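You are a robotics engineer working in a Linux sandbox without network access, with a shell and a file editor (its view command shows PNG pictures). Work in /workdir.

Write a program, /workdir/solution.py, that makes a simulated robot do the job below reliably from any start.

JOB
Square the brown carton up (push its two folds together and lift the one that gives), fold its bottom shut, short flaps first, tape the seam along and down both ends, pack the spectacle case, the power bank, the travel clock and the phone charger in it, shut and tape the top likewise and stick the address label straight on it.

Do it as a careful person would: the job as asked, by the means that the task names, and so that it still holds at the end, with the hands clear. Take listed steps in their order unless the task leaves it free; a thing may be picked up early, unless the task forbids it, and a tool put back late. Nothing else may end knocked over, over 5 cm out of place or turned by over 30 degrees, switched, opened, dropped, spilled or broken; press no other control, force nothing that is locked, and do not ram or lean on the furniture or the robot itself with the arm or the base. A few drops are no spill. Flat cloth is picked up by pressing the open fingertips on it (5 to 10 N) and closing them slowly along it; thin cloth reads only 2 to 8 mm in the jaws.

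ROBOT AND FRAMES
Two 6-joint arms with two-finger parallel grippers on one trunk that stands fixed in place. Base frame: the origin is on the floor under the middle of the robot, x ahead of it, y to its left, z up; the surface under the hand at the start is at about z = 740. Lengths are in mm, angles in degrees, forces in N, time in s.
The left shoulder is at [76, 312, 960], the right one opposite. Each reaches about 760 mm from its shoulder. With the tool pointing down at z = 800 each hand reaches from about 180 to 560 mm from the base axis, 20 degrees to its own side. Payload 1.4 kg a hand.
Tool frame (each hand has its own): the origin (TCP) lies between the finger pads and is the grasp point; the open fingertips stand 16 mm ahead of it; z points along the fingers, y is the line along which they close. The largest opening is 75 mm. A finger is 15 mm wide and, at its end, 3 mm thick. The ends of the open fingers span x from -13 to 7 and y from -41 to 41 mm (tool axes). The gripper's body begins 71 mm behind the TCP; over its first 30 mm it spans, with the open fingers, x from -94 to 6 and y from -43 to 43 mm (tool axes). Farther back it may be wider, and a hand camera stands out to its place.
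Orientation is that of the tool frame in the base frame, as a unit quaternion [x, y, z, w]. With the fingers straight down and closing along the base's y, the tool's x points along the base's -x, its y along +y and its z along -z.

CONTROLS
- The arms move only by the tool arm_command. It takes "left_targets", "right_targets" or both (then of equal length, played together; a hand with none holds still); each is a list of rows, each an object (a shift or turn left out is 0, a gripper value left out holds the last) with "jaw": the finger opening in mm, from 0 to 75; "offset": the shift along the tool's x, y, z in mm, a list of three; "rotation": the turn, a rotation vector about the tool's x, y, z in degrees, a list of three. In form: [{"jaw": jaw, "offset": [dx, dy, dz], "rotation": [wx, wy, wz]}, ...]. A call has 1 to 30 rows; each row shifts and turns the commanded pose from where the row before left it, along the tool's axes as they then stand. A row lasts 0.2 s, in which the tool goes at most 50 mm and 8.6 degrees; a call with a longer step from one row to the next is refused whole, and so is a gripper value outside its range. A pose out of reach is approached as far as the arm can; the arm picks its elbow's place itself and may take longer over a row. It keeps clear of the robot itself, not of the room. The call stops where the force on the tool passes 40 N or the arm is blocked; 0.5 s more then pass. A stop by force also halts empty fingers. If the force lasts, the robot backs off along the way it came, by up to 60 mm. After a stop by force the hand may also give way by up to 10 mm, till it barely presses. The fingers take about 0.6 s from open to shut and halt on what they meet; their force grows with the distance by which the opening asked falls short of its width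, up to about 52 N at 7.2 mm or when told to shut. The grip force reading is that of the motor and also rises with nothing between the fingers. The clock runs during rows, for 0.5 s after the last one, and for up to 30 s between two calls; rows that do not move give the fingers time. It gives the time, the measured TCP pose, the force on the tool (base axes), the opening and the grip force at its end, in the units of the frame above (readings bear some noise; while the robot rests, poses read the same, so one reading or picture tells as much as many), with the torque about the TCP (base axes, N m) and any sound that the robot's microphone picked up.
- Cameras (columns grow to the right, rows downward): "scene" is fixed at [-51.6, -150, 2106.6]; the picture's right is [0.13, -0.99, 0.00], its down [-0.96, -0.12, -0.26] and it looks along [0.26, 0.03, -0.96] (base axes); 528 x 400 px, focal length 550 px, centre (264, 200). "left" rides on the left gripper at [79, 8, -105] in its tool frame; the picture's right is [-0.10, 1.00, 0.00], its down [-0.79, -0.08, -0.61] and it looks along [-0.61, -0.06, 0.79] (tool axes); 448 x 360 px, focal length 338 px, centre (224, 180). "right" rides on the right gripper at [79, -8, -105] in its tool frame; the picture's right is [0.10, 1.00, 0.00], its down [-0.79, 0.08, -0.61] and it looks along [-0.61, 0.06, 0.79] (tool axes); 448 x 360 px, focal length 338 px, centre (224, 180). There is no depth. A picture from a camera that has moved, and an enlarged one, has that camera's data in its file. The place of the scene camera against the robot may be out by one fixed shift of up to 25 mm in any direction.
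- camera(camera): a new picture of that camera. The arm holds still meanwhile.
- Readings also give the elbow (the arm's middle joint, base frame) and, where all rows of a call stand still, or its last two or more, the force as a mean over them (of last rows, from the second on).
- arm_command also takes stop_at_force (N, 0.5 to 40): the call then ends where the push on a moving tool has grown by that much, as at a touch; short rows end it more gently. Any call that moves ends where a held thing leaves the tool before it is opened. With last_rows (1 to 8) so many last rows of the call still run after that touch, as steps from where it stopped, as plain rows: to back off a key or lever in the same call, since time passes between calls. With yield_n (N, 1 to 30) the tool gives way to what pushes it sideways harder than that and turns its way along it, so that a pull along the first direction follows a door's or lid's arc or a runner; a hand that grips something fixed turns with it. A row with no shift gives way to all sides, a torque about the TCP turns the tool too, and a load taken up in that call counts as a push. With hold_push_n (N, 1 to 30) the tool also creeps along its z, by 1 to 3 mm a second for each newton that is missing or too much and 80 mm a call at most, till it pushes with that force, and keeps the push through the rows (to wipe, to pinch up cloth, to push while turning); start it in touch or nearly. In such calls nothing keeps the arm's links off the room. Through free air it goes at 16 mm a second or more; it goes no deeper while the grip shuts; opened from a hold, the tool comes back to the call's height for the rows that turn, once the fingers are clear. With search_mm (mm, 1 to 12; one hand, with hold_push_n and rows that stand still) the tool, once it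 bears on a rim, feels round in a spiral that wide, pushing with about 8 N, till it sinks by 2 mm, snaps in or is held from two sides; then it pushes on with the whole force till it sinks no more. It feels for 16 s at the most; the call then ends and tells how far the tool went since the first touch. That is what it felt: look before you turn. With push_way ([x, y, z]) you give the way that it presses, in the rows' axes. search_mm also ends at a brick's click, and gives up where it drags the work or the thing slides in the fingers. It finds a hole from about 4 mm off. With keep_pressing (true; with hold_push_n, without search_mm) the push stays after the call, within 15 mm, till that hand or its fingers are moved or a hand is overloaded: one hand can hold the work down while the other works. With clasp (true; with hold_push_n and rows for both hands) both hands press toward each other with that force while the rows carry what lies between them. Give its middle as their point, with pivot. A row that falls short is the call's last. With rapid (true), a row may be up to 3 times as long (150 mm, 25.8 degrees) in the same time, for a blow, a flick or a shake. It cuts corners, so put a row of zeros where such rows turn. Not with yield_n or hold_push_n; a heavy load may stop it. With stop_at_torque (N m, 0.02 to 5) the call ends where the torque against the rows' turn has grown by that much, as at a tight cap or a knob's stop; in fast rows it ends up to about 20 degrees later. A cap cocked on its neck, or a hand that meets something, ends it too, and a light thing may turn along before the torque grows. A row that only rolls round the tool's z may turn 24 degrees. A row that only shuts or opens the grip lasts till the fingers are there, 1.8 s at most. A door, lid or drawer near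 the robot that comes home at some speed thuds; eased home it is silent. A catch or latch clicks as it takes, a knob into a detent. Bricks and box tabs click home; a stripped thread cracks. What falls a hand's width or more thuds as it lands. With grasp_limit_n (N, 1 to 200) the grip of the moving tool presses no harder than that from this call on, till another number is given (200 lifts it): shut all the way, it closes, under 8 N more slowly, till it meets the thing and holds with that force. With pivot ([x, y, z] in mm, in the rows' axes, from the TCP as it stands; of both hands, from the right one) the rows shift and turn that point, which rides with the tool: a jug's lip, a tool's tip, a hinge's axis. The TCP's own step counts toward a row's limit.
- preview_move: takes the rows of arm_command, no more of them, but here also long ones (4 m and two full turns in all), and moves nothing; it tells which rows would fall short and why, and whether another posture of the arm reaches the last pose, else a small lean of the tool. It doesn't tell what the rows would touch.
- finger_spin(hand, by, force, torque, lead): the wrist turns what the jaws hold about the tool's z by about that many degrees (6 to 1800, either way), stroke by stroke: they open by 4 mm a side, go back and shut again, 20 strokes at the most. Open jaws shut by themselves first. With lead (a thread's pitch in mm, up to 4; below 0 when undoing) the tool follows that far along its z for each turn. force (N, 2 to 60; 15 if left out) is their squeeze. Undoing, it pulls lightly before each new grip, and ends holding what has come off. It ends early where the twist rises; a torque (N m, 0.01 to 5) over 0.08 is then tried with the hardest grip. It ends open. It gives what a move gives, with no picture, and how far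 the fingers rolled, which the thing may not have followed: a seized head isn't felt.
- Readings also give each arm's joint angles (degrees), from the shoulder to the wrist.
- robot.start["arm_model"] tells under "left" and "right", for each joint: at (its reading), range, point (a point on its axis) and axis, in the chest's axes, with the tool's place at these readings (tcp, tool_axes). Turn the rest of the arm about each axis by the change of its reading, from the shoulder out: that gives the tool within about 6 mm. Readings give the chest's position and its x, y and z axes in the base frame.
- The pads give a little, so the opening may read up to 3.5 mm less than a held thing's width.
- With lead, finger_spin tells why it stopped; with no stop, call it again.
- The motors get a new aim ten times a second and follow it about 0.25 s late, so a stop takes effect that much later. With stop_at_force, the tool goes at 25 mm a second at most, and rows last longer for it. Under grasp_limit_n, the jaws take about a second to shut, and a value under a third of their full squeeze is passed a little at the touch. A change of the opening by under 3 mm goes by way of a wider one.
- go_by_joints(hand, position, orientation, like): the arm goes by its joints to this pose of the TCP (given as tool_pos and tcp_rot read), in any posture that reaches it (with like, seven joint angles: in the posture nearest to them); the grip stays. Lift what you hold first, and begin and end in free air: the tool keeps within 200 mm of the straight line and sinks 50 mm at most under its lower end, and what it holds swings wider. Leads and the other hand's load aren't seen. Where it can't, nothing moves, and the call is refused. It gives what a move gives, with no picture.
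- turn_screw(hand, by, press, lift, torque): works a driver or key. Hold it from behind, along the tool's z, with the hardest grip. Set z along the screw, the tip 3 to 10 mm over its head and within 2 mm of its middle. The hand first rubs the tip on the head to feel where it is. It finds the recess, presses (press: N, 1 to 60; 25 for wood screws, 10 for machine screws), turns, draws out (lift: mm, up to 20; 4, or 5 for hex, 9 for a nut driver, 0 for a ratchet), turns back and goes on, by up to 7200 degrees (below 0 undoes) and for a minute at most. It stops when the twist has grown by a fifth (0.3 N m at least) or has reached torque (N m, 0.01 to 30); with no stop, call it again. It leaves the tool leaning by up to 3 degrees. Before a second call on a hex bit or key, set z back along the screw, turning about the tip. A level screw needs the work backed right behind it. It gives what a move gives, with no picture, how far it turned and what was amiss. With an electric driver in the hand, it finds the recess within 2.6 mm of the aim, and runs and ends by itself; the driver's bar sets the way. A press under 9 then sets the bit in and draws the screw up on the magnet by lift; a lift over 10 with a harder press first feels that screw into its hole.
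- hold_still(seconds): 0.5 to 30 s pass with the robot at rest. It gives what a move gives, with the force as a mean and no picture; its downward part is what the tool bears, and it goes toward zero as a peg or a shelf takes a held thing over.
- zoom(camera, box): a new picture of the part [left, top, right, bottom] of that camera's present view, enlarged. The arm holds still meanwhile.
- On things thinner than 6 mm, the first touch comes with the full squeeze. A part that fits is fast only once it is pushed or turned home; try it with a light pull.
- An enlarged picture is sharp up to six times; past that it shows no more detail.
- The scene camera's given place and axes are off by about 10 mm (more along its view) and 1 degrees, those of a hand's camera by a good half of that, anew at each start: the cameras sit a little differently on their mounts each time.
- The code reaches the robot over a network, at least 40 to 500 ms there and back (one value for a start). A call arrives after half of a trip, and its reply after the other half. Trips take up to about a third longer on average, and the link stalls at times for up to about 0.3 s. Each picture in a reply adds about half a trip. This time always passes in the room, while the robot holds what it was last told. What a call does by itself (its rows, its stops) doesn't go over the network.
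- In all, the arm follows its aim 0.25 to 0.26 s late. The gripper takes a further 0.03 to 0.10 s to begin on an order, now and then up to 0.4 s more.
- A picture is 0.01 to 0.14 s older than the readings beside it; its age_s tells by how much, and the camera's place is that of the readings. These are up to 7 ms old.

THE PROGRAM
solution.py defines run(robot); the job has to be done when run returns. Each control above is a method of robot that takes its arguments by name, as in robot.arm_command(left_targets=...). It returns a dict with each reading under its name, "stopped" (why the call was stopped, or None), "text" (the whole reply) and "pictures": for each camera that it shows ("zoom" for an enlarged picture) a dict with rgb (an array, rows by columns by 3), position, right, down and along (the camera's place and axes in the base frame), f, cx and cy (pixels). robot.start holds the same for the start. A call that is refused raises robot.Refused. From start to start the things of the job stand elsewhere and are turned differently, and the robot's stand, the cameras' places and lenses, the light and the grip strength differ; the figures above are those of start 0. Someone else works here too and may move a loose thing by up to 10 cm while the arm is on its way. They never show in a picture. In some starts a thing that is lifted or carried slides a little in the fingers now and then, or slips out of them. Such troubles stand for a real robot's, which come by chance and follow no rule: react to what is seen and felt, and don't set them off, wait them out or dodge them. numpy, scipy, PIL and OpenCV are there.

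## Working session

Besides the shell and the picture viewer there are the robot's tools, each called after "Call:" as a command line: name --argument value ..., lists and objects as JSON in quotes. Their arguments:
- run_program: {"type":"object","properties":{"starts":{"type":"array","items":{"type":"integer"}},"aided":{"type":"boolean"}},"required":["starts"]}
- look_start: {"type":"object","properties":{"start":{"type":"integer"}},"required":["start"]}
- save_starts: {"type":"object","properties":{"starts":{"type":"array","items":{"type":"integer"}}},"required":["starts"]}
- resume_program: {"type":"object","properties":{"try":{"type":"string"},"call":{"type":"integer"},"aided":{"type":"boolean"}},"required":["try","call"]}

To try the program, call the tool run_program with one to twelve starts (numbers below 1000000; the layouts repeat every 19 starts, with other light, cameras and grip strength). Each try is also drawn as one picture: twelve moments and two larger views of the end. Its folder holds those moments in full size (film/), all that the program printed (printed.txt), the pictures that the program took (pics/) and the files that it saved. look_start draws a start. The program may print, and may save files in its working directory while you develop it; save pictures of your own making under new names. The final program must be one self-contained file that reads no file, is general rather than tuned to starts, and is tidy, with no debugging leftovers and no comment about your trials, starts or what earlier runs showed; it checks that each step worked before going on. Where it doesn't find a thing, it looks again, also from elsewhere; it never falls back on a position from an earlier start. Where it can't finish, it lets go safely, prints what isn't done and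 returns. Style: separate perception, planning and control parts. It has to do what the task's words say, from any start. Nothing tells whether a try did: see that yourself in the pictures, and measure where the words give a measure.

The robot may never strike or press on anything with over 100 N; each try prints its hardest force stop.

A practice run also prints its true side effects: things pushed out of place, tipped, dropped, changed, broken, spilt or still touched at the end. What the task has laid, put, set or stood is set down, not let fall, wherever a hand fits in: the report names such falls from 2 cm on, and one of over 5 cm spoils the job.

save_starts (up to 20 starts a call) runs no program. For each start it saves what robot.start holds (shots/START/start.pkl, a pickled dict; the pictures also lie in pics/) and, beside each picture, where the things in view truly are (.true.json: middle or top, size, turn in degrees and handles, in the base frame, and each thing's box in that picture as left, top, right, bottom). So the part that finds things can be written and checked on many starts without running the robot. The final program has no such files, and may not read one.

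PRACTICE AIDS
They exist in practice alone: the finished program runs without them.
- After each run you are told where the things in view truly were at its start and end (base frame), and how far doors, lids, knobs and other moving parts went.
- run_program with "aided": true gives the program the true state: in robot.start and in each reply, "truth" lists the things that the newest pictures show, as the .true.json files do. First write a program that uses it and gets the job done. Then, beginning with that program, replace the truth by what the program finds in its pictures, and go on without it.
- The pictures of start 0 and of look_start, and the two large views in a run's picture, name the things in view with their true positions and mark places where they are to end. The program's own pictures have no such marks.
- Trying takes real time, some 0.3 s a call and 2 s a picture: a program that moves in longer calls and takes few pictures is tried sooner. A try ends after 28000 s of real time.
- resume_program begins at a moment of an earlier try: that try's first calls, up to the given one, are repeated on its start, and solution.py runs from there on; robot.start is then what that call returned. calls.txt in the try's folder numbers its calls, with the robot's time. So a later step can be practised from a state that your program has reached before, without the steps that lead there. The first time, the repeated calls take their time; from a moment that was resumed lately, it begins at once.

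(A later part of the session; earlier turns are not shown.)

```bash
cd /workdir && cat src/60_control.py src/65_handling.py
```

```text
# ======================================================================================================
# CONTROL
# ======================================================================================================

ROW_TIME, ROW_SHIFT, ROW_TURN, ROWS_PER_CALL = 0.2, 48.0, 8.3, 30
FAST, BRISK, SLOW, CREEP = 220.0, 100.0, 40.0, 20.0     # mm a second
MAX_LEAD = 96.0     # the robot takes an arm for blocked if its command lies much farther from the tool


class Slipped(Setback):
    """A held thing has left the fingers."""


class Hand(Arm):
    """An arm under control. Its joints are soft, so a force is exerted by commanding beyond the true pose."""

    def __init__(self, name, side):
        super().__init__(name, side)
        self.aim = None
        self.goal = np.zeros(6)         # the joint angles of the aim
        self.lag = np.zeros(6)          # the part of the command that overcomes friction
        self.trim = np.zeros(6)         # the part that takes out a remaining error
        self.jaw = OPEN
        self.in_step = False            # whether the robot's commanded pose is known exactly

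    def start_afresh(self):
        self.effort = np.zeros(6)
        self.aim, self.goal, self.command = Aim(self.pose), self.joints, self.read
        self.lag, self.trim = np.zeros(6), np.zeros(6)

    def command_for(self, aim):
        """Takes up the next aim and returns the joint angles to ask for."""
        goal = self.solve(aim.pose)
        self.lag = np.clip(self.lag + 2 * (goal - self.goal), -FRICTION, FRICTION)
        self.trim = self.trim * np.exp(-np.abs(goal - self.goal).max() / 15)
        self.aim, self.goal = aim, goal
        self.effort = self.effort_for(goal, aim.force, aim.at)
        self.effort *= MAX_LEAD / max(apart(aim.pose, self.tool(goal + self.effort / STIFFNESS))[0], MAX_LEAD)
        self.effort[0] += 0.3 * self.lag[0]     # the first joint bears no weight, so its drag takes up its play
        return np.clip(self.commands_for(goal, self.effort) + self.lag + self.trim, JOINT_RANGE[0] + 1, JOINT_RANGE[1] - 1)

    def correct(self, joints=slice(None)):
        """Changes the trim so that the next command takes out what the joints fall short of their goal."""
        error = np.zeros(6)
        error[joints] = (self.goal - self.joints)[joints]
        wrong = np.abs(error) > 0.12
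        lag = np.where(wrong, np.sign(error) * FRICTION, self.lag)
        self.trim = np.clip(self.trim + wrong * error - 0.25 * (lag - self.lag), -3, 3)
        self.lag = lag

    def error(self):
        """From where the working point is meant to be to where it is."""
        return place(self.pose, self.aim.at) - place(self.aim.pose, self.aim.at)

    def felt(self):
        """The force that the working point exerts, from how far the joints lag their command."""
        bearing = self.effort_for(self.joints, (0, 0, 0), self.aim.at) / STIFFNESS
        lagging = (self.command - self.read - self.lag - bearing) / FRICTION
        model = self.levers(self.joints, self.aim.at) / (STIFFNESS * FRICTION)[:, None]
        return np.linalg.lstsq(model, lagging, rcond=None)[0]

    def here(self):
        """An aim at the pose that the tool has got to, with no force."""
        return Aim(self.pose, at=self.aim.at)


class Driver:
    """Turns aims into the robot's rows and keeps the hands up to date with its replies."""

    def __init__(self, robot):
        self.robot = robot
        self.hands = self.left, self.right = Hand('left', 1), Hand('right', -1)
        self.sounds = []
        self._take(robot.start)
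        for hand in self.hands:
            hand.start_afresh()
            hand.mount = hand.mount_in(robot.start['pictures'][hand.name])

    def _take(self, reply):
        for hand in self.hands:
            hand.read = np.delete(np.array(reply[f'{hand.name}_joint angles'], float), 2)
            hand.width = reply[f'{hand.name}_width']
        for line in reply['text'].splitlines():
            if line.startswith('heard:'):
                self.sounds += line[len('heard:'):].replace(',', ' ').split()

    def view(self, hand):
        picture = self.robot.camera(camera=hand.name)['pictures'][hand.name]
        return View(picture, hand, self.hands[hand is self.left])

    def wait(self, seconds):
        self._take(self.robot.hold_still(seconds=seconds))

    def get_in_step(self, hand):
        """Makes the robot's commanded pose known again, with the hand in free air."""
        pose = link_frames(hand.side, hand.command)[-1]
        try:
            reply = self.robot.go_by_joints(hand=hand.name, position=pose[:3, 3].tolist(),
                                            orientation=Rotation.from_matrix(pose[:3, :3]).as_quat().tolist(),
                                            like=np.insert(hand.command, 2, 0).tolist())
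        except self.robot.Refused:
            return
        self._take(reply)
        hand.in_step = not reply['stopped']

    def _rows(self, tracks):
        """For each row of the call, each hand's command and the row that leads to it."""
        commands = {hand: hand.command for hand in tracks}
        for aims in zip(*tracks.values()):
            ends = {hand: hand.command_for(aim) for hand, aim in zip(tracks, aims)}
            for count in range(1, 100):
                ways = {hand: np.linspace(commands[hand], ends[hand], count + 1) for hand in tracks}
                poses = {hand: link_frames(hand.side, ways[hand])[-1] for hand in tracks}
                steps = {hand: inv(poses[hand][:-1]) @ poses[hand][1:] for hand in tracks}
                if all(norm(step[:3, 3]) < ROW_SHIFT and norm(spin_of(step)) < ROW_TURN
                       for own in steps.values() for step in own):
                    break
            for number in range(count):
                rows = {}
                for hand, aim in zip(tracks, aims):
                    step = steps[hand][number]
                    row = {'offset': step[:3, 3].tolist(), 'rotation': spin_of(step).tolist()}
                    if aim.jaw is not None and aim.jaw != hand.jaw:
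                        row['jaw'] = hand.jaw = float(aim.jaw)
                    rows[hand] = ways[hand][number + 1], row
                yield rows
            commands = ends

    def play(self, tracks, rest=0):
        """Runs lists of aims, one aim a row, for one hand or both."""
        rows = list(self._rows({hand: aims + aims[-1:] * rest for hand, aims in tracks.items()}))
        for first in range(0, len(rows), ROWS_PER_CALL):
            batch = rows[first:first + ROWS_PER_CALL]
            reply = self.robot.arm_command(**{f'{hand.name}_targets': [row[hand][1] for row in batch]
                                              for hand in tracks})
            self._take(reply)
            short_by = [float(mm) for mm in re.findall(r'short by ([\d.]+) mm', reply['text'])]
            for hand in tracks:
                hand.command = batch[-1][hand][0]
                hand.in_step &= not (reply['stopped'] or 'out of reach' in reply['text'])
            if reply['stopped'] or max(short_by, default=0) > 12:
                for hand in tracks:
                    hand.start_afresh()
                    hand.jaw = None
                raise Setback(reply['stopped'] or 'an arm fell short of its way')

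    def move(self, paths, speed=SLOW, rest=0):
        """Goes straight from aim to aim. Each hand is given one aim or a list; both go in step."""
        paths = {hand: aims if isinstance(aims, list) else [aims] for hand, aims in paths.items()}
        tracks = {hand: [hand.aim] for hand in paths}
        for aims in zip(*paths.values()):
            legs = [(tracks[hand][-1], aim) for hand, aim in zip(paths, aims)]
            length = max(max(norm(place(a.pose, b.at) - place(b.pose, b.at)), 2.5 * apart(a.pose, b.pose)[1],
                             3 * norm(vec(*a.force) - b.force)) for a, b in legs)
            count = int(length / (speed * ROW_TIME)) + 1
            for hand, (a, b) in zip(paths, legs):
                tracks[hand] += [a.towards(b, (number + 1) / count) for number in range(count)]
        self.play({hand: track[1:] for hand, track in tracks.items()}, rest)

    def swing(self, routes, jaw=None, speed=FAST, rest=0):
        """Goes by the joints through lists of postures."""
        tracks = {hand: [] for hand in routes}
        starts = {hand: hand.goal for hand in routes}
        for goals in zip(*routes.values()):
            length = 0.0
            for hand, goal in zip(routes, goals):
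                poses = hand.tool(np.linspace(starts[hand], goal, 9))
                length = max(length, 8 * np.max([apart(a, b) for a, b in zip(poses, poses[1:])] * vec(1, 5.8)))
            count = int(length / (speed * ROW_TIME)) + 1
            for hand, goal in zip(routes, goals):
                tracks[hand] += [Aim(pose, jaw) for pose in hand.tool(np.linspace(starts[hand], goal, count + 1)[1:])]
                starts[hand] = goal
        self.play(tracks, rest)

    def settle(self, *hands, tolerance=1.2):
        """In free air, corrects the hands till their working points are where they are meant to be."""
        for _ in range(3):
            astray = [hand for hand in hands if norm(hand.error()) > tolerance]
            if not astray:
                return
            for hand in astray:
                hand.correct()
            self.play({hand: [hand.aim] for hand in astray})

    def grip(self, hand, opening):
        """Opens or shuts the fingers and returns the opening that they reach."""
        hand.jaw, hand.aim = float(opening), replace(hand.aim, jaw=None)
        self._take(self.robot.arm_command(**{f'{hand.name}_targets': [{'jaw': hand.jaw}]}))
        return hand.width


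class Worker:
    """Joins perception, planning and the driver into the acts that the steps of the job are made of."""

    HOVER = 70.0

    def __init__(self, robot):
        self.rng = np.random.default_rng(0)
        self.driver = Driver(robot)
        self.hands = self.left, self.right = self.driver.hands
        self.planner = Planner(self.hands, self.rng)
        self.table = self.carton = self.leaflet = None
        self.items, self.gun, self.feeder = goods(), Gun(), Feeder()

    def note(self, thing):
        """Tells the planner where a thing or the carton now is."""
        if isinstance(thing, Carton):
            self.carton = thing
        self.planner.obstacles[thing.name] = thing.boxes()

    def both(self, aims_for):
        return {hand: aims_for(hand.side) for hand in self.hands}

    def travel(self, goals, jaw=None, ignore=(), speed=FAST, rest=0):
        """Takes one hand or both through free air to postures or aims."""
        goals = {hand: hand.solve(goal.pose) if isinstance(goal, Aim) else goal for hand, goal in goals.items()}
        widest = max([hand.width for hand in goals] + [jaw or 0])
        for hand in goals:
            if not hand.in_step and self.planner.gap(hand, hand.joints) > 15:
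                self.driver.get_in_step(hand)
            if jaw is not None and jaw < widest - 5 and self.planner.room_gap(hand, goals[hand], widest) < 15:
                self.driver.play({one: [replace(one.aim, jaw=jaw)] for one in goals}, rest=1)
                widest = jaw
        if len(goals) == 2 and self.planner.free_together(goals, widest):
            self.driver.swing({hand: [goal] for hand, goal in goals.items()}, jaw, speed, rest)
            return
        for hand in sorted(goals, key=lambda hand: -self.planner.arm_gap(hand, goals[hand])):
            self.driver.swing({hand: self.planner.route(hand, goals[hand], widest, ignore)}, jaw, speed, rest)

    def stand_aside(self, *hands):
        self.travel({hand: aside(hand.side) for hand in hands})

    def look(self, sights):
        """Takes a picture with each hand named, given (points to see, eye point) for it."""
        border = np.clip(np.mean([eye[1] for _, eye in sights.values()]), -215, 215) if len(sights) == 2 else None
        self.travel({hand: self.planner.look_posture(hand, targets, vec(*eye), border)
                     for hand, (targets, eye) in sights.items()}, OPEN, rest=2)
        return [self.driver.view(hand) for hand in sights]

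    def sweep_table(self, scatter=0.0):
        views = []
        for x, *ys in ((300, 260, -150), (580, 230, -100), (580, 0, -330), (520, 100, -560), (330, 40, -500)):
            views += self.look({hand: (vec(x, y, TABLE), vec(140 + 0.35 * x, 0.7 * y + 90 * hand.side, 1140)
                                       + scatter * self.rng.normal(size=3)) for hand, y in zip(self.hands, ys)})
        return views

    def spot(self, thing, views, near=None):
        """Looks for a thing in some views and notes it if it is there."""
        others = [other for other in (self.feeder, *self.items) if other is not thing and other.pose is not None]
        behind = [self.leaflet.corners()] * ('red' not in thing.colours)
        if 'white' in thing.colours:
            behind += [box.corners() for other in others for box in other.boxes()]
        pose, quality = find_thing(thing, views, behind, lambda spot: self.table.may_hold(spot) and (
            near is None or norm(spot - thing.solids()[0].mean(axis=0)[:2]) < near))
        dbg('spot', thing.name, round(quality, 2), vs_truth(thing, pose))
        keep('spot', (thing, views[:2], behind, pose))
        if quality < 0.45:
            return False
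        thing.pose = pose
        self.note(thing)
        return True

    def seek(self, things):
        """Looks over the whole table for things, again from elsewhere for those that it misses."""
        for scatter in (0, 40, 70):
            views = self.sweep_table(scatter)
            things = [thing for thing in things if not self.spot(thing, views)]
            if not things:
                return
        raise Setback('not found: ' + ', '.join(thing.name for thing in things))

    def inspect(self, hand, thing):
        """Has a close look at a thing, and looks round for it if it is no longer there."""
        middle = np.vstack(thing.solids()).mean(axis=0)
        towards = unit(vec(60, 300 * hand.side, middle[2]) - middle)
        for height, scatter in ((290, 0), (400, 0), (380, 70), (380, 70)):
            targets = np.vstack(thing.solids())[::5] + scatter * self.rng.normal(size=3) * (1, 1, 0)
            if self.spot(thing, self.look({hand: (targets, middle + 80 * towards + height * UP)}), near=200):
                return
        self.seek([thing])

    def see_carton(self, expected, loose=(), hands=None):
        """Finds the carton about where it is expected, from further places if it matches badly."""
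        self.note(expected)
        frame, views = on_table(expected.x, expected.y, expected.yaw), []
        corners = np.vstack([box.corners() for box in expected.boxes()])
        for scatter in (0, 50, 70):
            sights = {hand: (corners[hand.side * (corners[:, 1] - expected.y) > -150],
                             place(frame, (-150, 230 * hand.side, 380 + 0.45 * np.ptp(corners[:, 2])))
                             + scatter * self.rng.normal(size=3))
                      for hand in hands or self.hands}
            views += self.look(sights)
            found, quality = find_carton(expected, views, loose)
            dbg('carton', round(quality, 2), carton_vs_truth(found))
            keep('carton', (expected, views, loose, found))
            if quality > 0.55:
                self.note(found)
                return views
        raise Setback('the carton is not as it should be')

    def displaced(self, hand, thing, grip):
        """How far, and by what angle, a look from where the hand is finds a grip on a thing to have moved."""
        before = thing.pose
        if not self.spot(thing, [self.driver.view(hand)], near=130):
            return vec(np.inf, np.inf)
        turned = heading(inv(before) @ thing.pose)
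        thing.pose = thing.pose @ rz(wrap(turned, thing.symmetry) - turned)
        return vec(*apart(before @ grip, thing.pose @ grip))

    def hover(self, hand, thing, grip):
        """Brings the open hand over its grip on a thing; tells whether the thing is still there."""
        self.travel({hand: Aim(thing.pose @ grip).moved(self.HOVER * UP)}, OPEN, rest=2)
        return (self.displaced(hand, thing, grip) < (15, 12)).all()

    def grasp(self, hand, thing, grip):
        """From over the grip, goes down and shuts the fingers on a thing; tells whether they have it as planned."""
        aim = Aim(thing.pose @ grip, thing.jaw, at=(0, 0, 0))
        self.driver.move({hand: aim.moved(38 * UP)}, BRISK)
        self.driver.settle(hand, tolerance=2)
        self.driver.move({hand: aim})
        if hand.error()[2] < 9:
            self.driver.settle(hand, tolerance=2)
            dbg('grasp', hand.error())
            if ((self.displaced(hand, thing, grip) < (14, 20)).all()
                    and abs(self.driver.grip(hand, 0) + 1.5 - thing.width) < 4.5):
                return True
        self.let_go(hand, thing.jaw)
        return False

    def let_go(self, hand, jaw):
        hand.load = Load()
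        self.driver.move({hand: hand.here()})
        self.driver.grip(hand, jaw)
        self.driver.move({hand: hand.aim.moved(self.HOVER * UP)}, BRISK)

    def lift(self, hand, thing, grip):
        self.planner.obstacles.pop(thing.name, None)
        hand.load = thing.load(grip)
        self.driver.move({hand: hand.aim.moved(self.HOVER * UP)}, BRISK)

    def set_down(self, hand, thing, grip, pose):
        """Carries a held thing to a pose on the table and lets go of it there."""
        aim = Aim(pose @ grip, at=(0, 0, 0))
        self.travel({hand: aim.moved(self.HOVER * UP)}, speed=1.5 * BRISK)
        self.driver.move({hand: aim.moved(18 * UP)}, BRISK)
        self.driver.move({hand: aim.moved(-6 * UP)}, 1.5 * CREEP)
        self.let_go(hand, thing.jaw)
        thing.pose = pose
        self.note(thing)

    def crowding(self, thing, pose, zones=(), room=35):
        """A cost for laying a thing at a pose: over the table's edge, in a zone to keep free or close to others."""
        corners = np.vstack([box.corners()[::2] for box in thing.boxes(pose)])
        points = (corners[:, None] + corners).reshape(-1, 3) / 2 + 10 * UP
        others = [box for other in (self.feeder, self.gun, self.carton, *self.items) if other is not thing
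                  for box in self.planner.obstacles.get(other.name, ())] + [self.leaflet]
        return (shortfall(self.table.room(corners), 8) + shortfall(min(box.distance(points).min() for box in others), room)
                + sum(shortfall(zone.distance(points).min(), 12) for zone in zones))

    def best_side(self, hand, item, pose, grip):
        """Of the grips that are alike by an item's symmetry, the easiest with the item at a pose, and its cost."""
        grips = [rz(angle) @ grip for angle in range(0, 360, item.symmetry)]
        costs = [self.planner.strain({hand: [Aim(pose @ one, item.jaw).moved(up * UP) for up in (0, self.HOVER)]},
                                     (item.name,), ('table',), alone=True)
                 if abs(hand.solve(pose @ one)[5]) < 140 else np.inf for one in grips]
        return grips[np.argmin(costs)], min(costs)

    def plan_shift(self, hand, item, starts, penalty):
        """The grip and the pose for moving an item to about one of some places (x, y, yaw)."""
        plans = []
        for quarters, (x, y, yaw) in product(range(0, 4, item.symmetry // 90), starts):
            def paths(x, y, yaw, tilt, roll):
                grip = item_grip(item, quarters, tilt, roll)
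                return {hand: [Aim(pose @ grip, item.jaw).moved(up * UP) for up in (0, self.HOVER)
                               for pose in (item.pose, on_table(x, y, yaw - 90 * quarters))]}

            if abs(hand.solve(item.pose @ item_grip(item, quarters))[5]) < 120 - 30 * (item.symmetry == 90):
                settings = dict(x=(x, 30), y=(y, 30), yaw=(yaw, 40), tilt=(0, 18), roll=(0, 6))
                chosen, cost = self.planner.best(
                    paths, settings, lambda x, y, yaw, **_: penalty(on_table(x, y, yaw)),
                    ignore=(item.name,), touching=('table',), alone=True)
                plans.append((item_grip(item, quarters, chosen['tilt'], chosen['roll']),
                              on_table(chosen['x'], chosen['y'], chosen['yaw'] - 90 * quarters), cost))
        dbg('shift plan', item.name, np.array([plan[2] for plan in plans]))
        return min(plans, key=lambda plan: plan[2])[:2]

    def move_item(self, hand, item, spots, penalty):
        """Moves an item to near that one of some spots at which a penalty is least."""
        starts = sorted([(*spot, yaw) for spot in spots for yaw in (0, -45, -90, 45)],
                        key=lambda start: penalty(on_table(*start)))[:2]
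        self.set_down(hand, item, *self.pick_up(hand, item, lambda: self.plan_shift(hand, item, starts, penalty)))

    def pick_up(self, hand, thing, plan):
        """Lifts a thing by the grip that `plan` gives first; plans anew if the thing is found to have moved."""
        for _ in range(4):
            grip, *further = plan()
            if self.hover(hand, thing, grip) and self.grasp(hand, thing, grip):
                self.lift(hand, thing, grip)
                return (grip, *further)
            self.inspect(hand, thing)
        raise Setback(f'the {thing.name} could not be gripped')
```

```bash
cd /workdir && cat src/20_robot.py src/30_things.py; cat dev/p_fine.py; cat dev/harness.py; cat build.sh dev/exp.sh
```

```text
# ======================================================================================================
# MODEL OF THE ROBOT
# ======================================================================================================

TABLE = 740.0
DOWN = ry(180)                          # tool straight down, closing along the base's y
TIP = vec(2, 0, 16)                     # the end of the shut fingers, in the tool frame
OPEN = 75.0
FLANGE = ry(90) @ shift(44, 0, 166.3)   # from the last joint to the tool
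UPPER_ARM, FOREARM, FOREARM_RISE, WRIST_LINK = 264.0, 245.0, 60.0, 74.0
JOINT_RANGE = np.array([[-148, -88, 24, -88, 2, -118], [173, 118, 175, 88, 178, 118]], float)
STIFFNESS = np.radians([80, 80, 80, 10, 10, 10])        # N m for each degree that a joint lags its command
FRICTION = vec(0.3, 0.83, 0.48, 0.35, 0.42, 0.42)       # degrees of lag before a joint moves
FLEX = vec(0.06, 0.06, 0.06, 0.33, 0.2, 0.2)            # degrees for each N m, unseen by the motors
PLAY = vec(0.15, 0.25, 0.12, 0.1, 0.13, 0)              # degrees, taken up on the side of the load
LINK_WEIGHTS = ((1, (0, 0, 132), 12.2), (2, (122, 0, 30), 8.3), (3, (37, 0, 0), 4.5),
                (4, (0, 0, 0), 3.4), (5, (85, 0, 0), 7.4))
DECK = Box(shift(-40, 0, 819), vec(200, 455, 36))
ROBOT_BODY = [DECK, Box(shift(0, 0, 1130), vec(70, 70, 280)), Box(shift(10, 0, 1450), vec(100, 150, 110)),
              *[Box(shift(60, y, 905), vec(55, 55, 55)) for y in (300, -300)]]


def link_frames(side, joints):
    """The frames of the six joints and of the tool; side is 1 for the left arm and -1 for the right."""
    q = np.moveaxis(np.asarray(joints, float), -1, 0)
    frames = [shift(60, 300 * side, 960) @ rz(-side * q[0])]
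    for step in (shift(20) @ ry(q[1]), shift(z=UPPER_ARM) @ ry(q[2] - 90),
                 shift(FOREARM, 0, FOREARM_RISE) @ ry(q[3]), shift(WRIST_LINK) @ rz(side * (q[4] - 90)),
                 rx(-side * q[5]), FLANGE):
        frames.append(frames[-1] @ step)
    return frames


def joints_for(side, tool):
    """Inverse kinematics. A pose beyond reach comes out with the elbow past its range."""
    hand = shift(-60, -300 * side, -960) @ tool @ inv(FLANGE)
    azimuth = atan2(hand[..., 1, 3], hand[..., 0, 3])
    hand = rz(-azimuth) @ hand
    swing = np.degrees(np.arcsin(np.clip(hand[..., 1, 0], -1, 1)))
    pitch = wrap(atan2(-hand[..., 2, 0], hand[..., 0, 0]) - 60) + 60
    rolled = rz(-swing) @ ry(-pitch) @ hand
    out = hand[..., 0, 3] - 20 - WRIST_LINK * cos(pitch)
    up = hand[..., 2, 3] + WRIST_LINK * sin(pitch)
    lower = np.hypot(FOREARM, FOREARM_RISE)
    stretch = (out ** 2 + up ** 2 - UPPER_ARM ** 2 - lower ** 2) / (2 * UPPER_ARM * lower)
    bend = np.degrees(np.arccos(np.clip(stretch, -1, 1))) - 60 * np.maximum(stretch - 1, 0)
    shoulder = atan2(out, up) - atan2(lower * sin(bend), UPPER_ARM + lower * cos(bend))
    elbow = bend + atan2(FOREARM_RISE, FOREARM)
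    return np.stack([-side * azimuth, shoulder, elbow, pitch - shoulder - elbow + 90, 90 + side * swing,
                     -side * atan2(rolled[..., 2, 1], rolled[..., 1, 1])], axis=-1)


def levers(side, frames, point):
    """The torque on each joint for a unit force at a point along each base axis (6 x 3, in m)."""
    axes = [sign * frame[..., :3, column] for frame, column, sign
            in zip(frames, (2, 1, 1, 1, 2, 0), (-side, 1, 1, 1, side, -side))]
    arms = [point - frame[..., :3, 3] for frame in frames[:6]]
    return np.cross(np.stack(axes, axis=-2), np.stack(arms, axis=-2)) / 1000


def gravity_torques(side, joints):
    frames = link_frames(side, joints)
    return sum(-weight * levers(side, frames, frames[link][..., :3, :] @ vec(*centre, 1))[..., 2]
               * (np.arange(6) <= link) for link, centre, weight in LINK_WEIGHTS)


def sag(side, joints, effort=0.0):
    """How far the links lie from the motors' readings, under their weight and the motors' further effort."""
    torques = gravity_torques(side, joints) - effort
    return FLEX * torques + PLAY * np.tanh(torques / 0.05)


def hand_spheres(side, jaw):
    """Spheres (x, y, z, radius) in the tool frame that fill the hand, from the fingertips back."""
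    fingers = [(x, sign * (jaw / 2 + out), z, radius) for x, z, out, radius
               in ((2, 11, 1, 5), (-3, -2, 1, 9), (-6, -18, 2, 13), (-25, -28, 3, 13), (-8, -48, 7, 17),
                   (-42, -49, 6, 18), (-82, -52, 9, 17)) for sign in (-1, 1)]
    body = [(x, y, -69, 17) for x in (-78, -44, -10) for y in (-27, 0, 27)]
    wrist = [(-44, 0, -100, 31), (-44, 0, -130, 31), (-44, 0, -166, 38)]
    camera = [(0, 0, -115, 15), (35, 0, -115, 15), (79, 8 * side, -112, 26)]
    return np.array(fingers + body + wrist + camera, float)


UPPER_ARM_SPHERES = np.array([(0, 0, z, 40) for z in np.linspace(UPPER_ARM, 0, 7)])
FOREARM_SPHERES = np.array([(x, -11, FOREARM_RISE + 9, radius) for x, radius
                            in zip(np.linspace(24, FOREARM, 7), (57, 48, 40, 35, 35, 40, 48))])
WRIST_SPHERES = np.array([(40, 0, 55, 33), (WRIST_LINK, 0, 62, 39)], float)


@dataclass
class Load:
    """What a hand carries, in the tool frame."""
    spheres: np.ndarray = field(default_factory=lambda: np.zeros((0, 4)))
    weight: float = 0.0
    centre: tuple = (0, 0, 0)


@dataclass
class Aim:
    """Where a tool is to be, with which opening, and the force that its point `at` is to exert."""
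    pose: np.ndarray
    jaw: float = None
    force: tuple = (0, 0, 0)
    at: tuple = tuple(TIP)

    def moved(self, by):
        return replace(self, pose=shift(*by) @ self.pose)

    def pressing(self, force):
        return replace(self, force=force)

    def towards(self, other, share):
        force = (1 - share) * vec(*self.force) + share * vec(*other.force)
        return replace(other, pose=blend(self.pose, other.pose, share, other.at), force=force)


class Arm:
    """One arm: its calibration and its present state. Joint angles are the true ones unless called `read`."""

    def __init__(self, name, side):
        self.name, self.side = name, side
        self.offsets = np.zeros(6)      # true joint angles less their readings
        self.base = np.eye(4)           # true place of the arm against its drawing
        self.mount = np.eye(4)          # the hand camera in the tool frame, as the robot gives it
        self.mount_error = np.eye(4)    # the true camera against that
        self.table_tint = np.zeros(3)   # the colour in which that camera sees the table
        self.load = Load()
        self.read = np.zeros(6)
        self.command = np.zeros(6)      # the joint angles last asked of the motors
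        self.effort = np.zeros(6)       # torques asked for beyond the arm's own weight
        self.width = OPEN

    @property
    def joints(self):
        return self.read + self.offsets + sag(self.side, self.read, self.effort)

    @property
    def pose(self):
        return self.tool(self.joints)

    @property
    def camera(self):
        return self.mount @ self.mount_error

    def mount_in(self, picture):
        """The camera's mount by a picture's data, which also makes up for the rounding of the joint readings."""
        return inv(link_frames(self.side, self.read)[-1]) @ facing(picture['position'], picture['along'], picture['right'])

    @property
    def tip(self):
        return place(self.pose, TIP)

    def tool(self, joints):
        return self.base @ link_frames(self.side, joints)[-1]

    def solve(self, pose):
        return joints_for(self.side, inv(self.base) @ pose)

    def margin(self, joints):
        """Degrees left to the nearest joint limit."""
        read = joints - self.offsets
        return np.minimum(read - JOINT_RANGE[0], JOINT_RANGE[1] - read).min(axis=-1)

    def levers(self, joints, point):
        frames = link_frames(self.side, joints)
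        return levers(self.side, frames, (frames[-1] @ vec(*point, 1))[..., :3])

    def effort_for(self, joints, force, at):
        """The torques that bear the load and exert a force at a point of the tool."""
        pushing = np.einsum('...ij,...j->...i', self.levers(joints, at), np.asarray(force, float))
        return pushing + self.levers(joints, self.load.centre)[..., 2] * self.load.weight

    def commands_for(self, joints, effort):
        """What to ask of the soft joints for them to stand at these angles and exert these torques."""
        return joints - self.offsets - sag(self.side, joints, effort) + effort / STIFFNESS

    def spheres(self, joints, jaw=None, as_read=False):
        """Centres and radii of the spheres that fill the hand, its load, the wrist, forearm and upper arm."""
        frames = link_frames(self.side, joints)
        hand = np.vstack([hand_spheres(self.side, self.width if jaw is None else jaw), self.load.spheres])
        parts = ((frames[6], hand), (frames[3], WRIST_SPHERES), (frames[2], FOREARM_SPHERES),
                 (frames[1], UPPER_ARM_SPHERES))
        centres = [own[:, :3] @ np.swapaxes(frame[..., :3, :3], -1, -2) + frame[..., None, :3, 3]
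                   for frame, own in parts]
        return (np.concatenate(centres, axis=-2) + (0 if as_read else self.base[:3, 3]),
                np.concatenate([own[:, 3] for _, own in parts]))


# ======================================================================================================
# MODELS OF THE THINGS
# ======================================================================================================

def rounded_block(length, width, low, high, radius, bevel=0.0, centre=(0, 0)):
    """The corners of a block with rounded upright edges and a bevelled top and bottom."""
    angles = np.arange(0, 360, 22.5) + 11.25
    rim = np.column_stack([cos(angles), sin(angles)])
    core = np.sign(rim) * (vec(length, width) / 2 - radius) + centre
    layers = {(low, bevel), (low + bevel, 0), (high - bevel, 0), (high, bevel)}
    return np.vstack([np.column_stack([core + (radius - inset) * 1.01 * rim, np.full(len(rim), z)])
                      for z, inset in layers])


class Thing:
    """A rigid thing on the table. Its frame is on the table top, with x along its length."""

    WEIGHT, MASS_CENTRE = 1.0, (0, 0, 0)

    def __init__(self, name, colours, parts, symmetry=180):
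        self.name, self.colours, self.parts, self.symmetry = name, colours, parts, symmetry
        self.pose = None
        self.low, self.high = np.vstack(parts).min(axis=0), np.vstack(parts).max(axis=0)
        self.size = self.high - self.low
        self.width, self.jaw = self.size[1], OPEN       # where it is gripped, and the opening for that

    def spheres(self):
        radius = self.size[2] / 2
        x, y = self.size[:2] / 2 - radius
        return np.array([(a, b, radius, radius) for a in np.linspace(-x, x, int(x / 15) + 2) for b in (-y, y)])

    def load(self, grip):
        spheres = self.spheres()
        return Load(np.column_stack([place(inv(grip), spheres[:, :3]), spheres[:, 3]]), self.WEIGHT,
                    tuple(place(inv(grip), self.MASS_CENTRE)))

    def solids(self, pose=None):
        return [place(self.pose if pose is None else pose, part) for part in self.parts]

    def boxes(self, pose=None):
        return [Box((self.pose if pose is None else pose) @ shift(*(part.min(axis=0) + part.max(axis=0)) / 2),
                    np.ptp(part, axis=0) / 2) for part in self.parts]


def on_table(x, y, yaw=0.0):
    return shift(x, y, TABLE) @ rz(yaw)


def goods():
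    """The things to pack, in the order in which they go in."""
    return [Thing('spectacle case', ('wine',), [rounded_block(135, 52, 0, 34, 18, 7)]),
            Thing('power bank', ('blue',), [rounded_block(92, 52, 0, 23, 6, 2)]),
            Thing('travel clock', ('green',), [rounded_block(54, 54, 0, 26, 8, 2)], 90),
            Thing('phone charger', ('white', 'grey'), [rounded_block(48, 42, 0, 28, 5, 2)])]


class Feeder(Thing):
    """The label feeder, known by the white label that lies on it. Its frame is under the middle of the label."""

    LABEL = vec(114, 76, 75)    # the label's length and width, and its height over the table

    def __init__(self):
        length, width, height = self.LABEL
        super().__init__('address label', ('white', 'grey'), [rounded_block(length, width, height - 0.5, height, 2)])

    def boxes(self, pose=None):
        pose = self.pose if pose is None else pose
        return [Box(pose @ shift(26, 0, 37), vec(60, 60, 38)), *super().boxes(pose)]


class Gun(Thing):
    """The tape gun, which lies on its side. Its frame is under the roller, with x from the handle to the roller."""

    MIDDLE = 29.0       # the height of its middle plane as it lies
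    ROLLER_RADIUS = 12.0
    JAW = 56.0
    ROLL = (-106, 60)
    WEIGHT, MASS_CENTRE = 3.7, (-125, 48, MIDDLE)
    SPHERES = vec(0, 0, MIDDLE, 0) + ([(0, 0, z, 13) for z in (-15, 0, 15)] + [(-35, 15, 0, 26), (-160, 65, -20, 15)]
                                      + [(-106 + 27 * cos(a), 60 + 27 * sin(a), 0, 32) for a in range(0, 360, 60)]
                                      + [(x, 30, 0, 17) for x in range(-170, -296, -22)])

    def __init__(self):
        hub = rounded_block(74, 74, 55, 56, 37, centre=self.ROLL)
        handle = place(shift(-230, 29.5) @ rz(2.2), rounded_block(130, 24, 13, 45, 5, 4))
        super().__init__('tape gun', ('red',), [hub, handle], 360)
        self.width, self.jaw = 24.0, self.JAW

    def spheres(self):
        return self.SPHERES

    def boxes(self, pose=None):
        pose = self.pose if pose is None else pose
        roll = [Box(pose @ shift(*self.ROLL, 28) @ rz(angle), vec(52, 22, 28)) for angle in range(0, 180, 45)]
        return roll + [Box(pose @ shift(-25, 10, 28), vec(38, 23, 28)), super().boxes(pose)[1]]


LENGTH, WIDTH, CARD = 220.0, 150.0, 3.4         # inside the carton, and the thickness of its card
LONG_WALL, SHORT_WALL, FLAP, TUBE = 101.0, 93.0, 75.0, 252.0
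NEAR, FAR, LEFT, RIGHT = range(4)


@dataclass
class Carton:
    """The carton. Its frame is in the middle of its walls, with y along it and z towards the end being worked on."""
    x: float
    y: float
    yaw: float = 0.0
    corner: float = 2.0             # the angle between its walls, 90 when square
    flaps: tuple = (0, 0, 0, 0)     # how far the near, far, left and right flap of that end are folded in
    lying: bool = True              # that end is towards the robot; else it is up
    other_end_shut: bool = False
    name = 'carton'

    @property
    def pose(self):
        standing = LONG_WALL / 2 + CARD if self.other_end_shut else TUBE / 2
        height = CARD + WIDTH / 2 * sin(self.corner) if self.lying else standing
        return on_table(self.x, self.y, self.yaw) @ shift(z=height) @ ry(-90 * self.lying)

    @property
    def top(self):
        """The frame in the middle of the shut end's outer face."""
        return self.pose @ shift(z=LONG_WALL / 2 + CARD / 2)

    def wall(self, which):
        """A wall's frame, with x pointing out and z as the carton's, and the wall's length and height."""
        across = vec(sin(self.corner), -cos(self.corner), 0) * WIDTH / 2
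        if which in (NEAR, FAR):
            return self.pose @ rz(180 * (which == NEAR)) @ shift(*across) @ shift(CARD / 2), LENGTH, LONG_WALL
        end = rz(180 * (which == RIGHT)) @ shift(y=LENGTH / 2) @ rz(self.corner) @ shift(CARD / 2)
        return self.pose @ end, WIDTH, SHORT_WALL

    def flap(self, which, angle):
        """A flap's frame in the middle of its hinge, with z along the flap and x out of its outer face."""
        wall, _, height = self.wall(which)
        return wall @ shift(z=height / 2) @ ry(-angle)

    def wall_boxes(self):
        """The walls, with the flaps of the other end while these stand open."""
        below = CARD if self.other_end_shut else FLAP
        return [Box(wall @ shift(z=-below / 2), vec(CARD, length + CARD, height + below) / 2)
                for wall, length, height in map(self.wall, range(4))]

    def flap_boxes(self):
        return [Box(self.flap(which, angle) @ shift(z=FLAP / 2), vec(CARD, self.wall(which)[1] - CARD, FLAP) / 2)
                for which, angle in enumerate(self.flaps)]

    def boxes(self):
        return self.wall_boxes() + self.flap_boxes()

    def solids(self):
        flaps = [box.corners() for box in self.flap_boxes()]
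        body = [box.corners() for box in self.wall_boxes()]
        return [np.vstack(body + flaps)] if np.ptp(self.flaps) < 8 else [np.vstack(body)] + flaps


def fine(job, aims, step=4.0):
    R=job.right
    for b in aims:
        a=R.aim; n=int(max(norm(place(a.pose,b.at)-place(b.pose,b.at)),apart(a.pose,b.pose)[1],3*norm(vec(*a.force)-b.force))/step)+1
        for k in range(n):
            job.driver.sounds=[]; job.driver.play({R:[a.towards(b,(k+1)/n)]}); I=inv(job.carton.top); t=T('red tape gun'); G=R.pose@inv(job.way.grip)
            dbg('aim',place(I@R.aim.pose,b.at)[1:],'is',place(I@R.pose,b.at),'lean',-spin_of(I@G@inv(Taping.UPRIGHT))[0],t['yaw']-90,'F',R.felt(),'d',t['centre']-place(G,(-141.5,51,29)),''.join(s[0] for s in job.driver.sounds))
def show_ends(job):
    c=job.carton
    job.look({h:(place(c.top,(0,113*h.side,-25)),place(c.top,(-60,330*h.side,130))) for h in job.hands})
    for h in job.hands: zoom_at(job,h.name,place(c.top,(0,105*h.side,-25)),95,h.name)
def seq(job, name, pts, step=3.0):
    """pts: (x, y, z, lean, down force)"""
    R=job.right; way=job.way; A=lambda x,y,z,l,f: way.aim(y,way.TOP+z,l,0,f).moved(along(way.frame,x))
    x,y,z,l,f=pts[0]; job.driver.sounds=[]
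    job.driver.move({R:[A(x,y,125,l,0)]},BRISK); job.driver.move({R:[A(x,y,14,l,0)]},70); job.driver.settle(R); o=['<'+''.join(s[0] for s in job.driver.sounds)+'>']
    pts=np.array([(x,y,14,l,0),(x,y,z,l,0),*pts],float); I=inv(way.frame)
    for a,b in zip(pts,pts[1:]):
        n=int(np.ceil(np.abs((b-a)*(1,1,1,2,4)).max()/step))
        for k in range(n):
            p=a+(b-a)*(k+1)/n; job.driver.sounds=[]; job.driver.play({R:[A(*p)]})
            if job.driver.sounds:
                q=place(I@R.pose,R.aim.at); o.append('%s(%.0f,%.0f,%.0f L%.1f F%.1f)'%(''.join(s[0] for s in job.driver.sounds),*q,-spin_of(I@R.pose@inv(way.grip)@inv(Taping.UPRIGHT))[0],p[4]))
        o.append('|')
    job.driver.sounds=[]; job.driver.move({R:[A(*p[:2],125,p[3],0)]},70)
    dbg('seq',name,' '.join(o),'end',''.join(s[0] for s in job.driver.sounds),tr('brown carton'))

# ---- development harness (not part of the final file) ----
import os, pickle, time, sys, traceback, hashlib, json, io
np.set_printoptions(precision=1, suppress=True, linewidth=200)
cv2.setNumThreads(1)
CFG = __CFG__
class _H: n = 0; truth = {}; log = None; last = None; t0 = time.time(); k = 0
def _f(a): return '%.1f' % a if isinstance(a, (float, np.floating)) else '{' + ' '.join(f'{k}={_f(v)}' for k, v in a.items()) + '}' if isinstance(a, dict) else str(a)
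def dbg(*a): print('#', _H.n, *map(_f, a), file=_H.log, flush=True)
class _P(pickle.Pickler):
    def persistent_id(s, o):
        if isinstance(o, _Spy): return '@robot'
        if isinstance(o, type) and globals().get(o.__name__) is o and o.__module__ == __name__: return o.__name__
class _U(pickle.Unpickler):
    def persistent_load(s, k): return getattr(_H, 'spy', None) if k == '@robot' else globals()[k]
def _dump(o, f):
    with open(f, 'wb') as g: _P(g).dump(o)
def _load(f): return _U(open(f, 'rb')).load()
def keep(name, data):
    _H.k += 1; _dump((data, _H.truth), f'k_{_H.n:04d}_{name}.pkl')
def _key(r): return hashlib.md5(repr([round(r['clock'], 0) * 0, r['left_joint angles'], r['right_joint angles']]).encode()).hexdigest()[:12]
def T(name): return _H.truth.get(name)
def tr(*names):
    o = []
    for k, t in _H.truth.items():
        if 'now' in t and abs(t['now']) > 2.5 and not names: o.append(''.join(w[0] for w in k.split()) + ':%.0f' % t['now'] + '?' * (t['n'] < _H.n))
        if k in names or (k == 'brown carton' and not names): o.append('%s %d,%d,%d y%d t%d' % (k[-6:], *t['centre'], t['yaw'], t['tilt']) + '?' * (t['n'] < _H.n))
    return ' '.join(sorted(o))
def vs_truth(th, pose):
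    t = T(th.name) or T('red ' + th.name)
    if pose is None: return 'none'
    p = place(pose, (-141.5, 51, 0) if 'gun' in th.name else (0, 0, 0))[:2]; o = '%.0f,%.0f/%.0f' % (*p, heading(pose))
    return o + (' err %.1f,%.1f/%.1f' % (*(p - t['centre'][:2]), wrap(heading(pose) - t['yaw'] - 90 * ('gun' not in th.name), th.symmetry)) if t else '')
def carton_vs_truth(c):
    o = '%.0f,%.0f/%.1f c%.1f f%s' % (c.x, c.y, c.yaw, c.corner, np.round(c.flaps).astype(int)); t = T('brown carton')
    if not t: return o
    e = min((c.wall(k)[0][:3, 3] - t['centre'] for k in (0, 1)), key=norm)
    return o + ' err %s | %s' % (e, tr())
class _Spy:
    def __init__(s, r): s._r = r; s.start = r.start; s.Refused = r.Refused; s._see(r.start)
    def _see(s, r):
        for t in r.get('truth') or []: _H.truth[t['name'].replace('brown carton ', '')] = dict(t, n=_H.n)
        if 'left_tool_pos' in r: _H.last = r
    def __getattr__(s, name):
        def call(**kw):
            try: r = getattr(s._r, name)(**kw)
            except s.Refused as e: dbg('REFUSED', name, e); raise
            _H.n += 1; s._see(r)
            ex = ' | '.join(l for l in r['text'].split('\n') if not l.startswith(('left_', 'right_', 'chest', 'clock', 'left joints', 'right joints', 'stops so far')))
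            if name not in ('camera', 'zoom', 'preview_move'): print(_H.n, name[:3], ' '.join(f"{h[0]}{np.round(r[h+'_tool_pos']).astype(int).tolist()} w{r[h+'_width']:.0f}".replace(', ', ',') for h in ('left', 'right') if h + '_targets' in kw or kw.get('hand') == h), tr(), '!! ' + ex if ex else '', file=_H.log, flush=True)
            return r
        return call
def run(robot):
    _H.log = open('log.txt', 'w'); _H.spy = spy = _Spy(robot); first = 0
    if robot.start['clock'] > 0:
        f = CFG.get('state') or f'/workdir/states/{_key(robot.start)}.pkl'
        job, first, _H.n, _H.truth = _load(f); spy._see(robot.start); job.driver._take(robot.start); first = CFG.get('first', first)
    else: job = Job(spy)
    if 'patch' in globals(): patch(job)
    for k, (name, step) in list(enumerate(job.steps()))[first:CFG.get('stop')]:
        dbg('STEP', k, name)
        try: job.attempt(step) if CFG.get('retry') else step()
        except Exception as e:
            dbg(traceback.format_exc()); print('FAIL', k, name, _H.n, repr(e)[:200]); break
        job.driver.wait(0.5)
        _dump((job, k + 1, _H.n, _H.truth), f'/workdir/states/{_key(_H.last)}.pkl'); _dump((job, k + 1, _H.n, _H.truth), f'state_{k + 1}.pkl')
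        print(f'{k + 1}@{_H.n}', end=' '); dbg('DONE', k, 'clock', _H.last['clock'], 'real', time.time() - _H.t0, 'cpu', time.process_time())
    print('real', round(time.time() - _H.t0), 'cpu', round(time.process_time()))
def explain(P, paths, ignore=(), touching=(), alone=False):
    o = []; J = {}; W = {}
    for arm, aims in paths.items():
        J[arm] = q = arm.solve(np.array([a.pose for a in aims])); W[arm] = w = max(arm.width if a.jaw is None else a.jaw for a in aims)
        l = q + arm.effort_for(q, [a.force for a in aims], aims[0].at) / STIFFNESS
        for tag, z in (('', q), ('*', l)):
            m = np.minimum(z - arm.offsets - JOINT_RANGE[0], JOINT_RANGE[1] - z + arm.offsets); i, j = np.unravel_index(m.argmin(), m.shape)
            if m.min() < 5 and (not tag or np.abs(l - q)[i].max() > 1): o.append(f'{arm.name[0]}{i}{tag}J{j + 1}={z[i, j]:.0f}')
        for n in P.obstacles:
            if n in ignore: continue
            g = P.room_gap(arm, l if n == 'robot' else q, w, set(P.obstacles) - {n}, touching)
            if g.min() < 7:
                c, r = arm.spheres(q[g.argmin()], w); s = np.abs(np.min([b.distance(c) - r for b in P.obstacles[n]], 0) - g.min()).argmin()
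                o.append(f'{arm.name[0]}{g.argmin()}s{s}:{n[-7:]}={g.min():.0f}')
    if not alone:
        a = next(iter(paths)); b = P.other(a); g = P.arm_gap(a, J[a], W[a], J.get(b), W.get(b))
        if g.min() < 8: o.append(f'arms{g.argmin()}={g.min():.0f}')
    return ' '.join(o)
class _C(float): pass
_best = Planner.best
def _best2(P, paths_for, settings, penalty=None, **k):
    ch, c = _best(P, paths_for, settings, penalty, **k); c = _C(c); c.why = explain(P, paths_for(**ch), **k) + (' pen%.1f' % penalty(**ch) if penalty else ''); return ch, c
Planner.best = _best2
_f0 = _f
def _f(a): return '%.1f %s' % (a, a.why) if isinstance(a, _C) else _f0(a)
def snap(job, name):
    job.driver.wait(0.5); _dump((job, 0, _H.n, _H.truth), f'/workdir/states/{name}.pkl'); print(name, '@', _H.n)
def zoom_at(job, camera, point, half, name):
    p = job.driver.robot.camera(camera=camera)['pictures'][camera]; d = np.array(point) - p['position']; z = d @ p['along']
    u, v, h = p['cx'] + p['f'] * (d @ p['right']) / z, p['cy'] + p['f'] * (d @ p['down']) / z, p['f'] * half / z
    H, W = np.shape(p['rgb'])[:2]; box = [int(max(u - h, 0)), int(max(v - .8 * h, 0)), int(min(u + h, W)), int(min(v + .8 * h, H))]
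    cv2.imwrite(f'z_{name}.png', np.array(job.driver.robot.zoom(camera=camera, box=box)['pictures']['zoom']['rgb'], np.uint8)[..., ::-1])
#!/bin/bash
# build.sh "dict(stop=3)"  -> development build;  build.sh final -> the finished file
cd /workdir
if [ "$1" = final ]; then cat src/*.py | grep -v -E '^\s*(dbg|keep)\(' > solution.py
else (echo "import os; os.environ['OMP_NUM_THREADS']=os.environ['OPENBLAS_NUM_THREADS']='1'"; cat src/*.py; sed "s|__CFG__|${1:-dict()}|" dev/harness.py; cat dev/patch.py 2>/dev/null) > solution.py; cp solution.py dev/sol.py; fi
python3 -c "import ast;ast.parse(open('solution.py').read())"
#!/bin/bash
# exp.sh "cfg" < patch : one-off development build with a patch
cd /workdir; ./build.sh "$1"; cat >> solution.py
```

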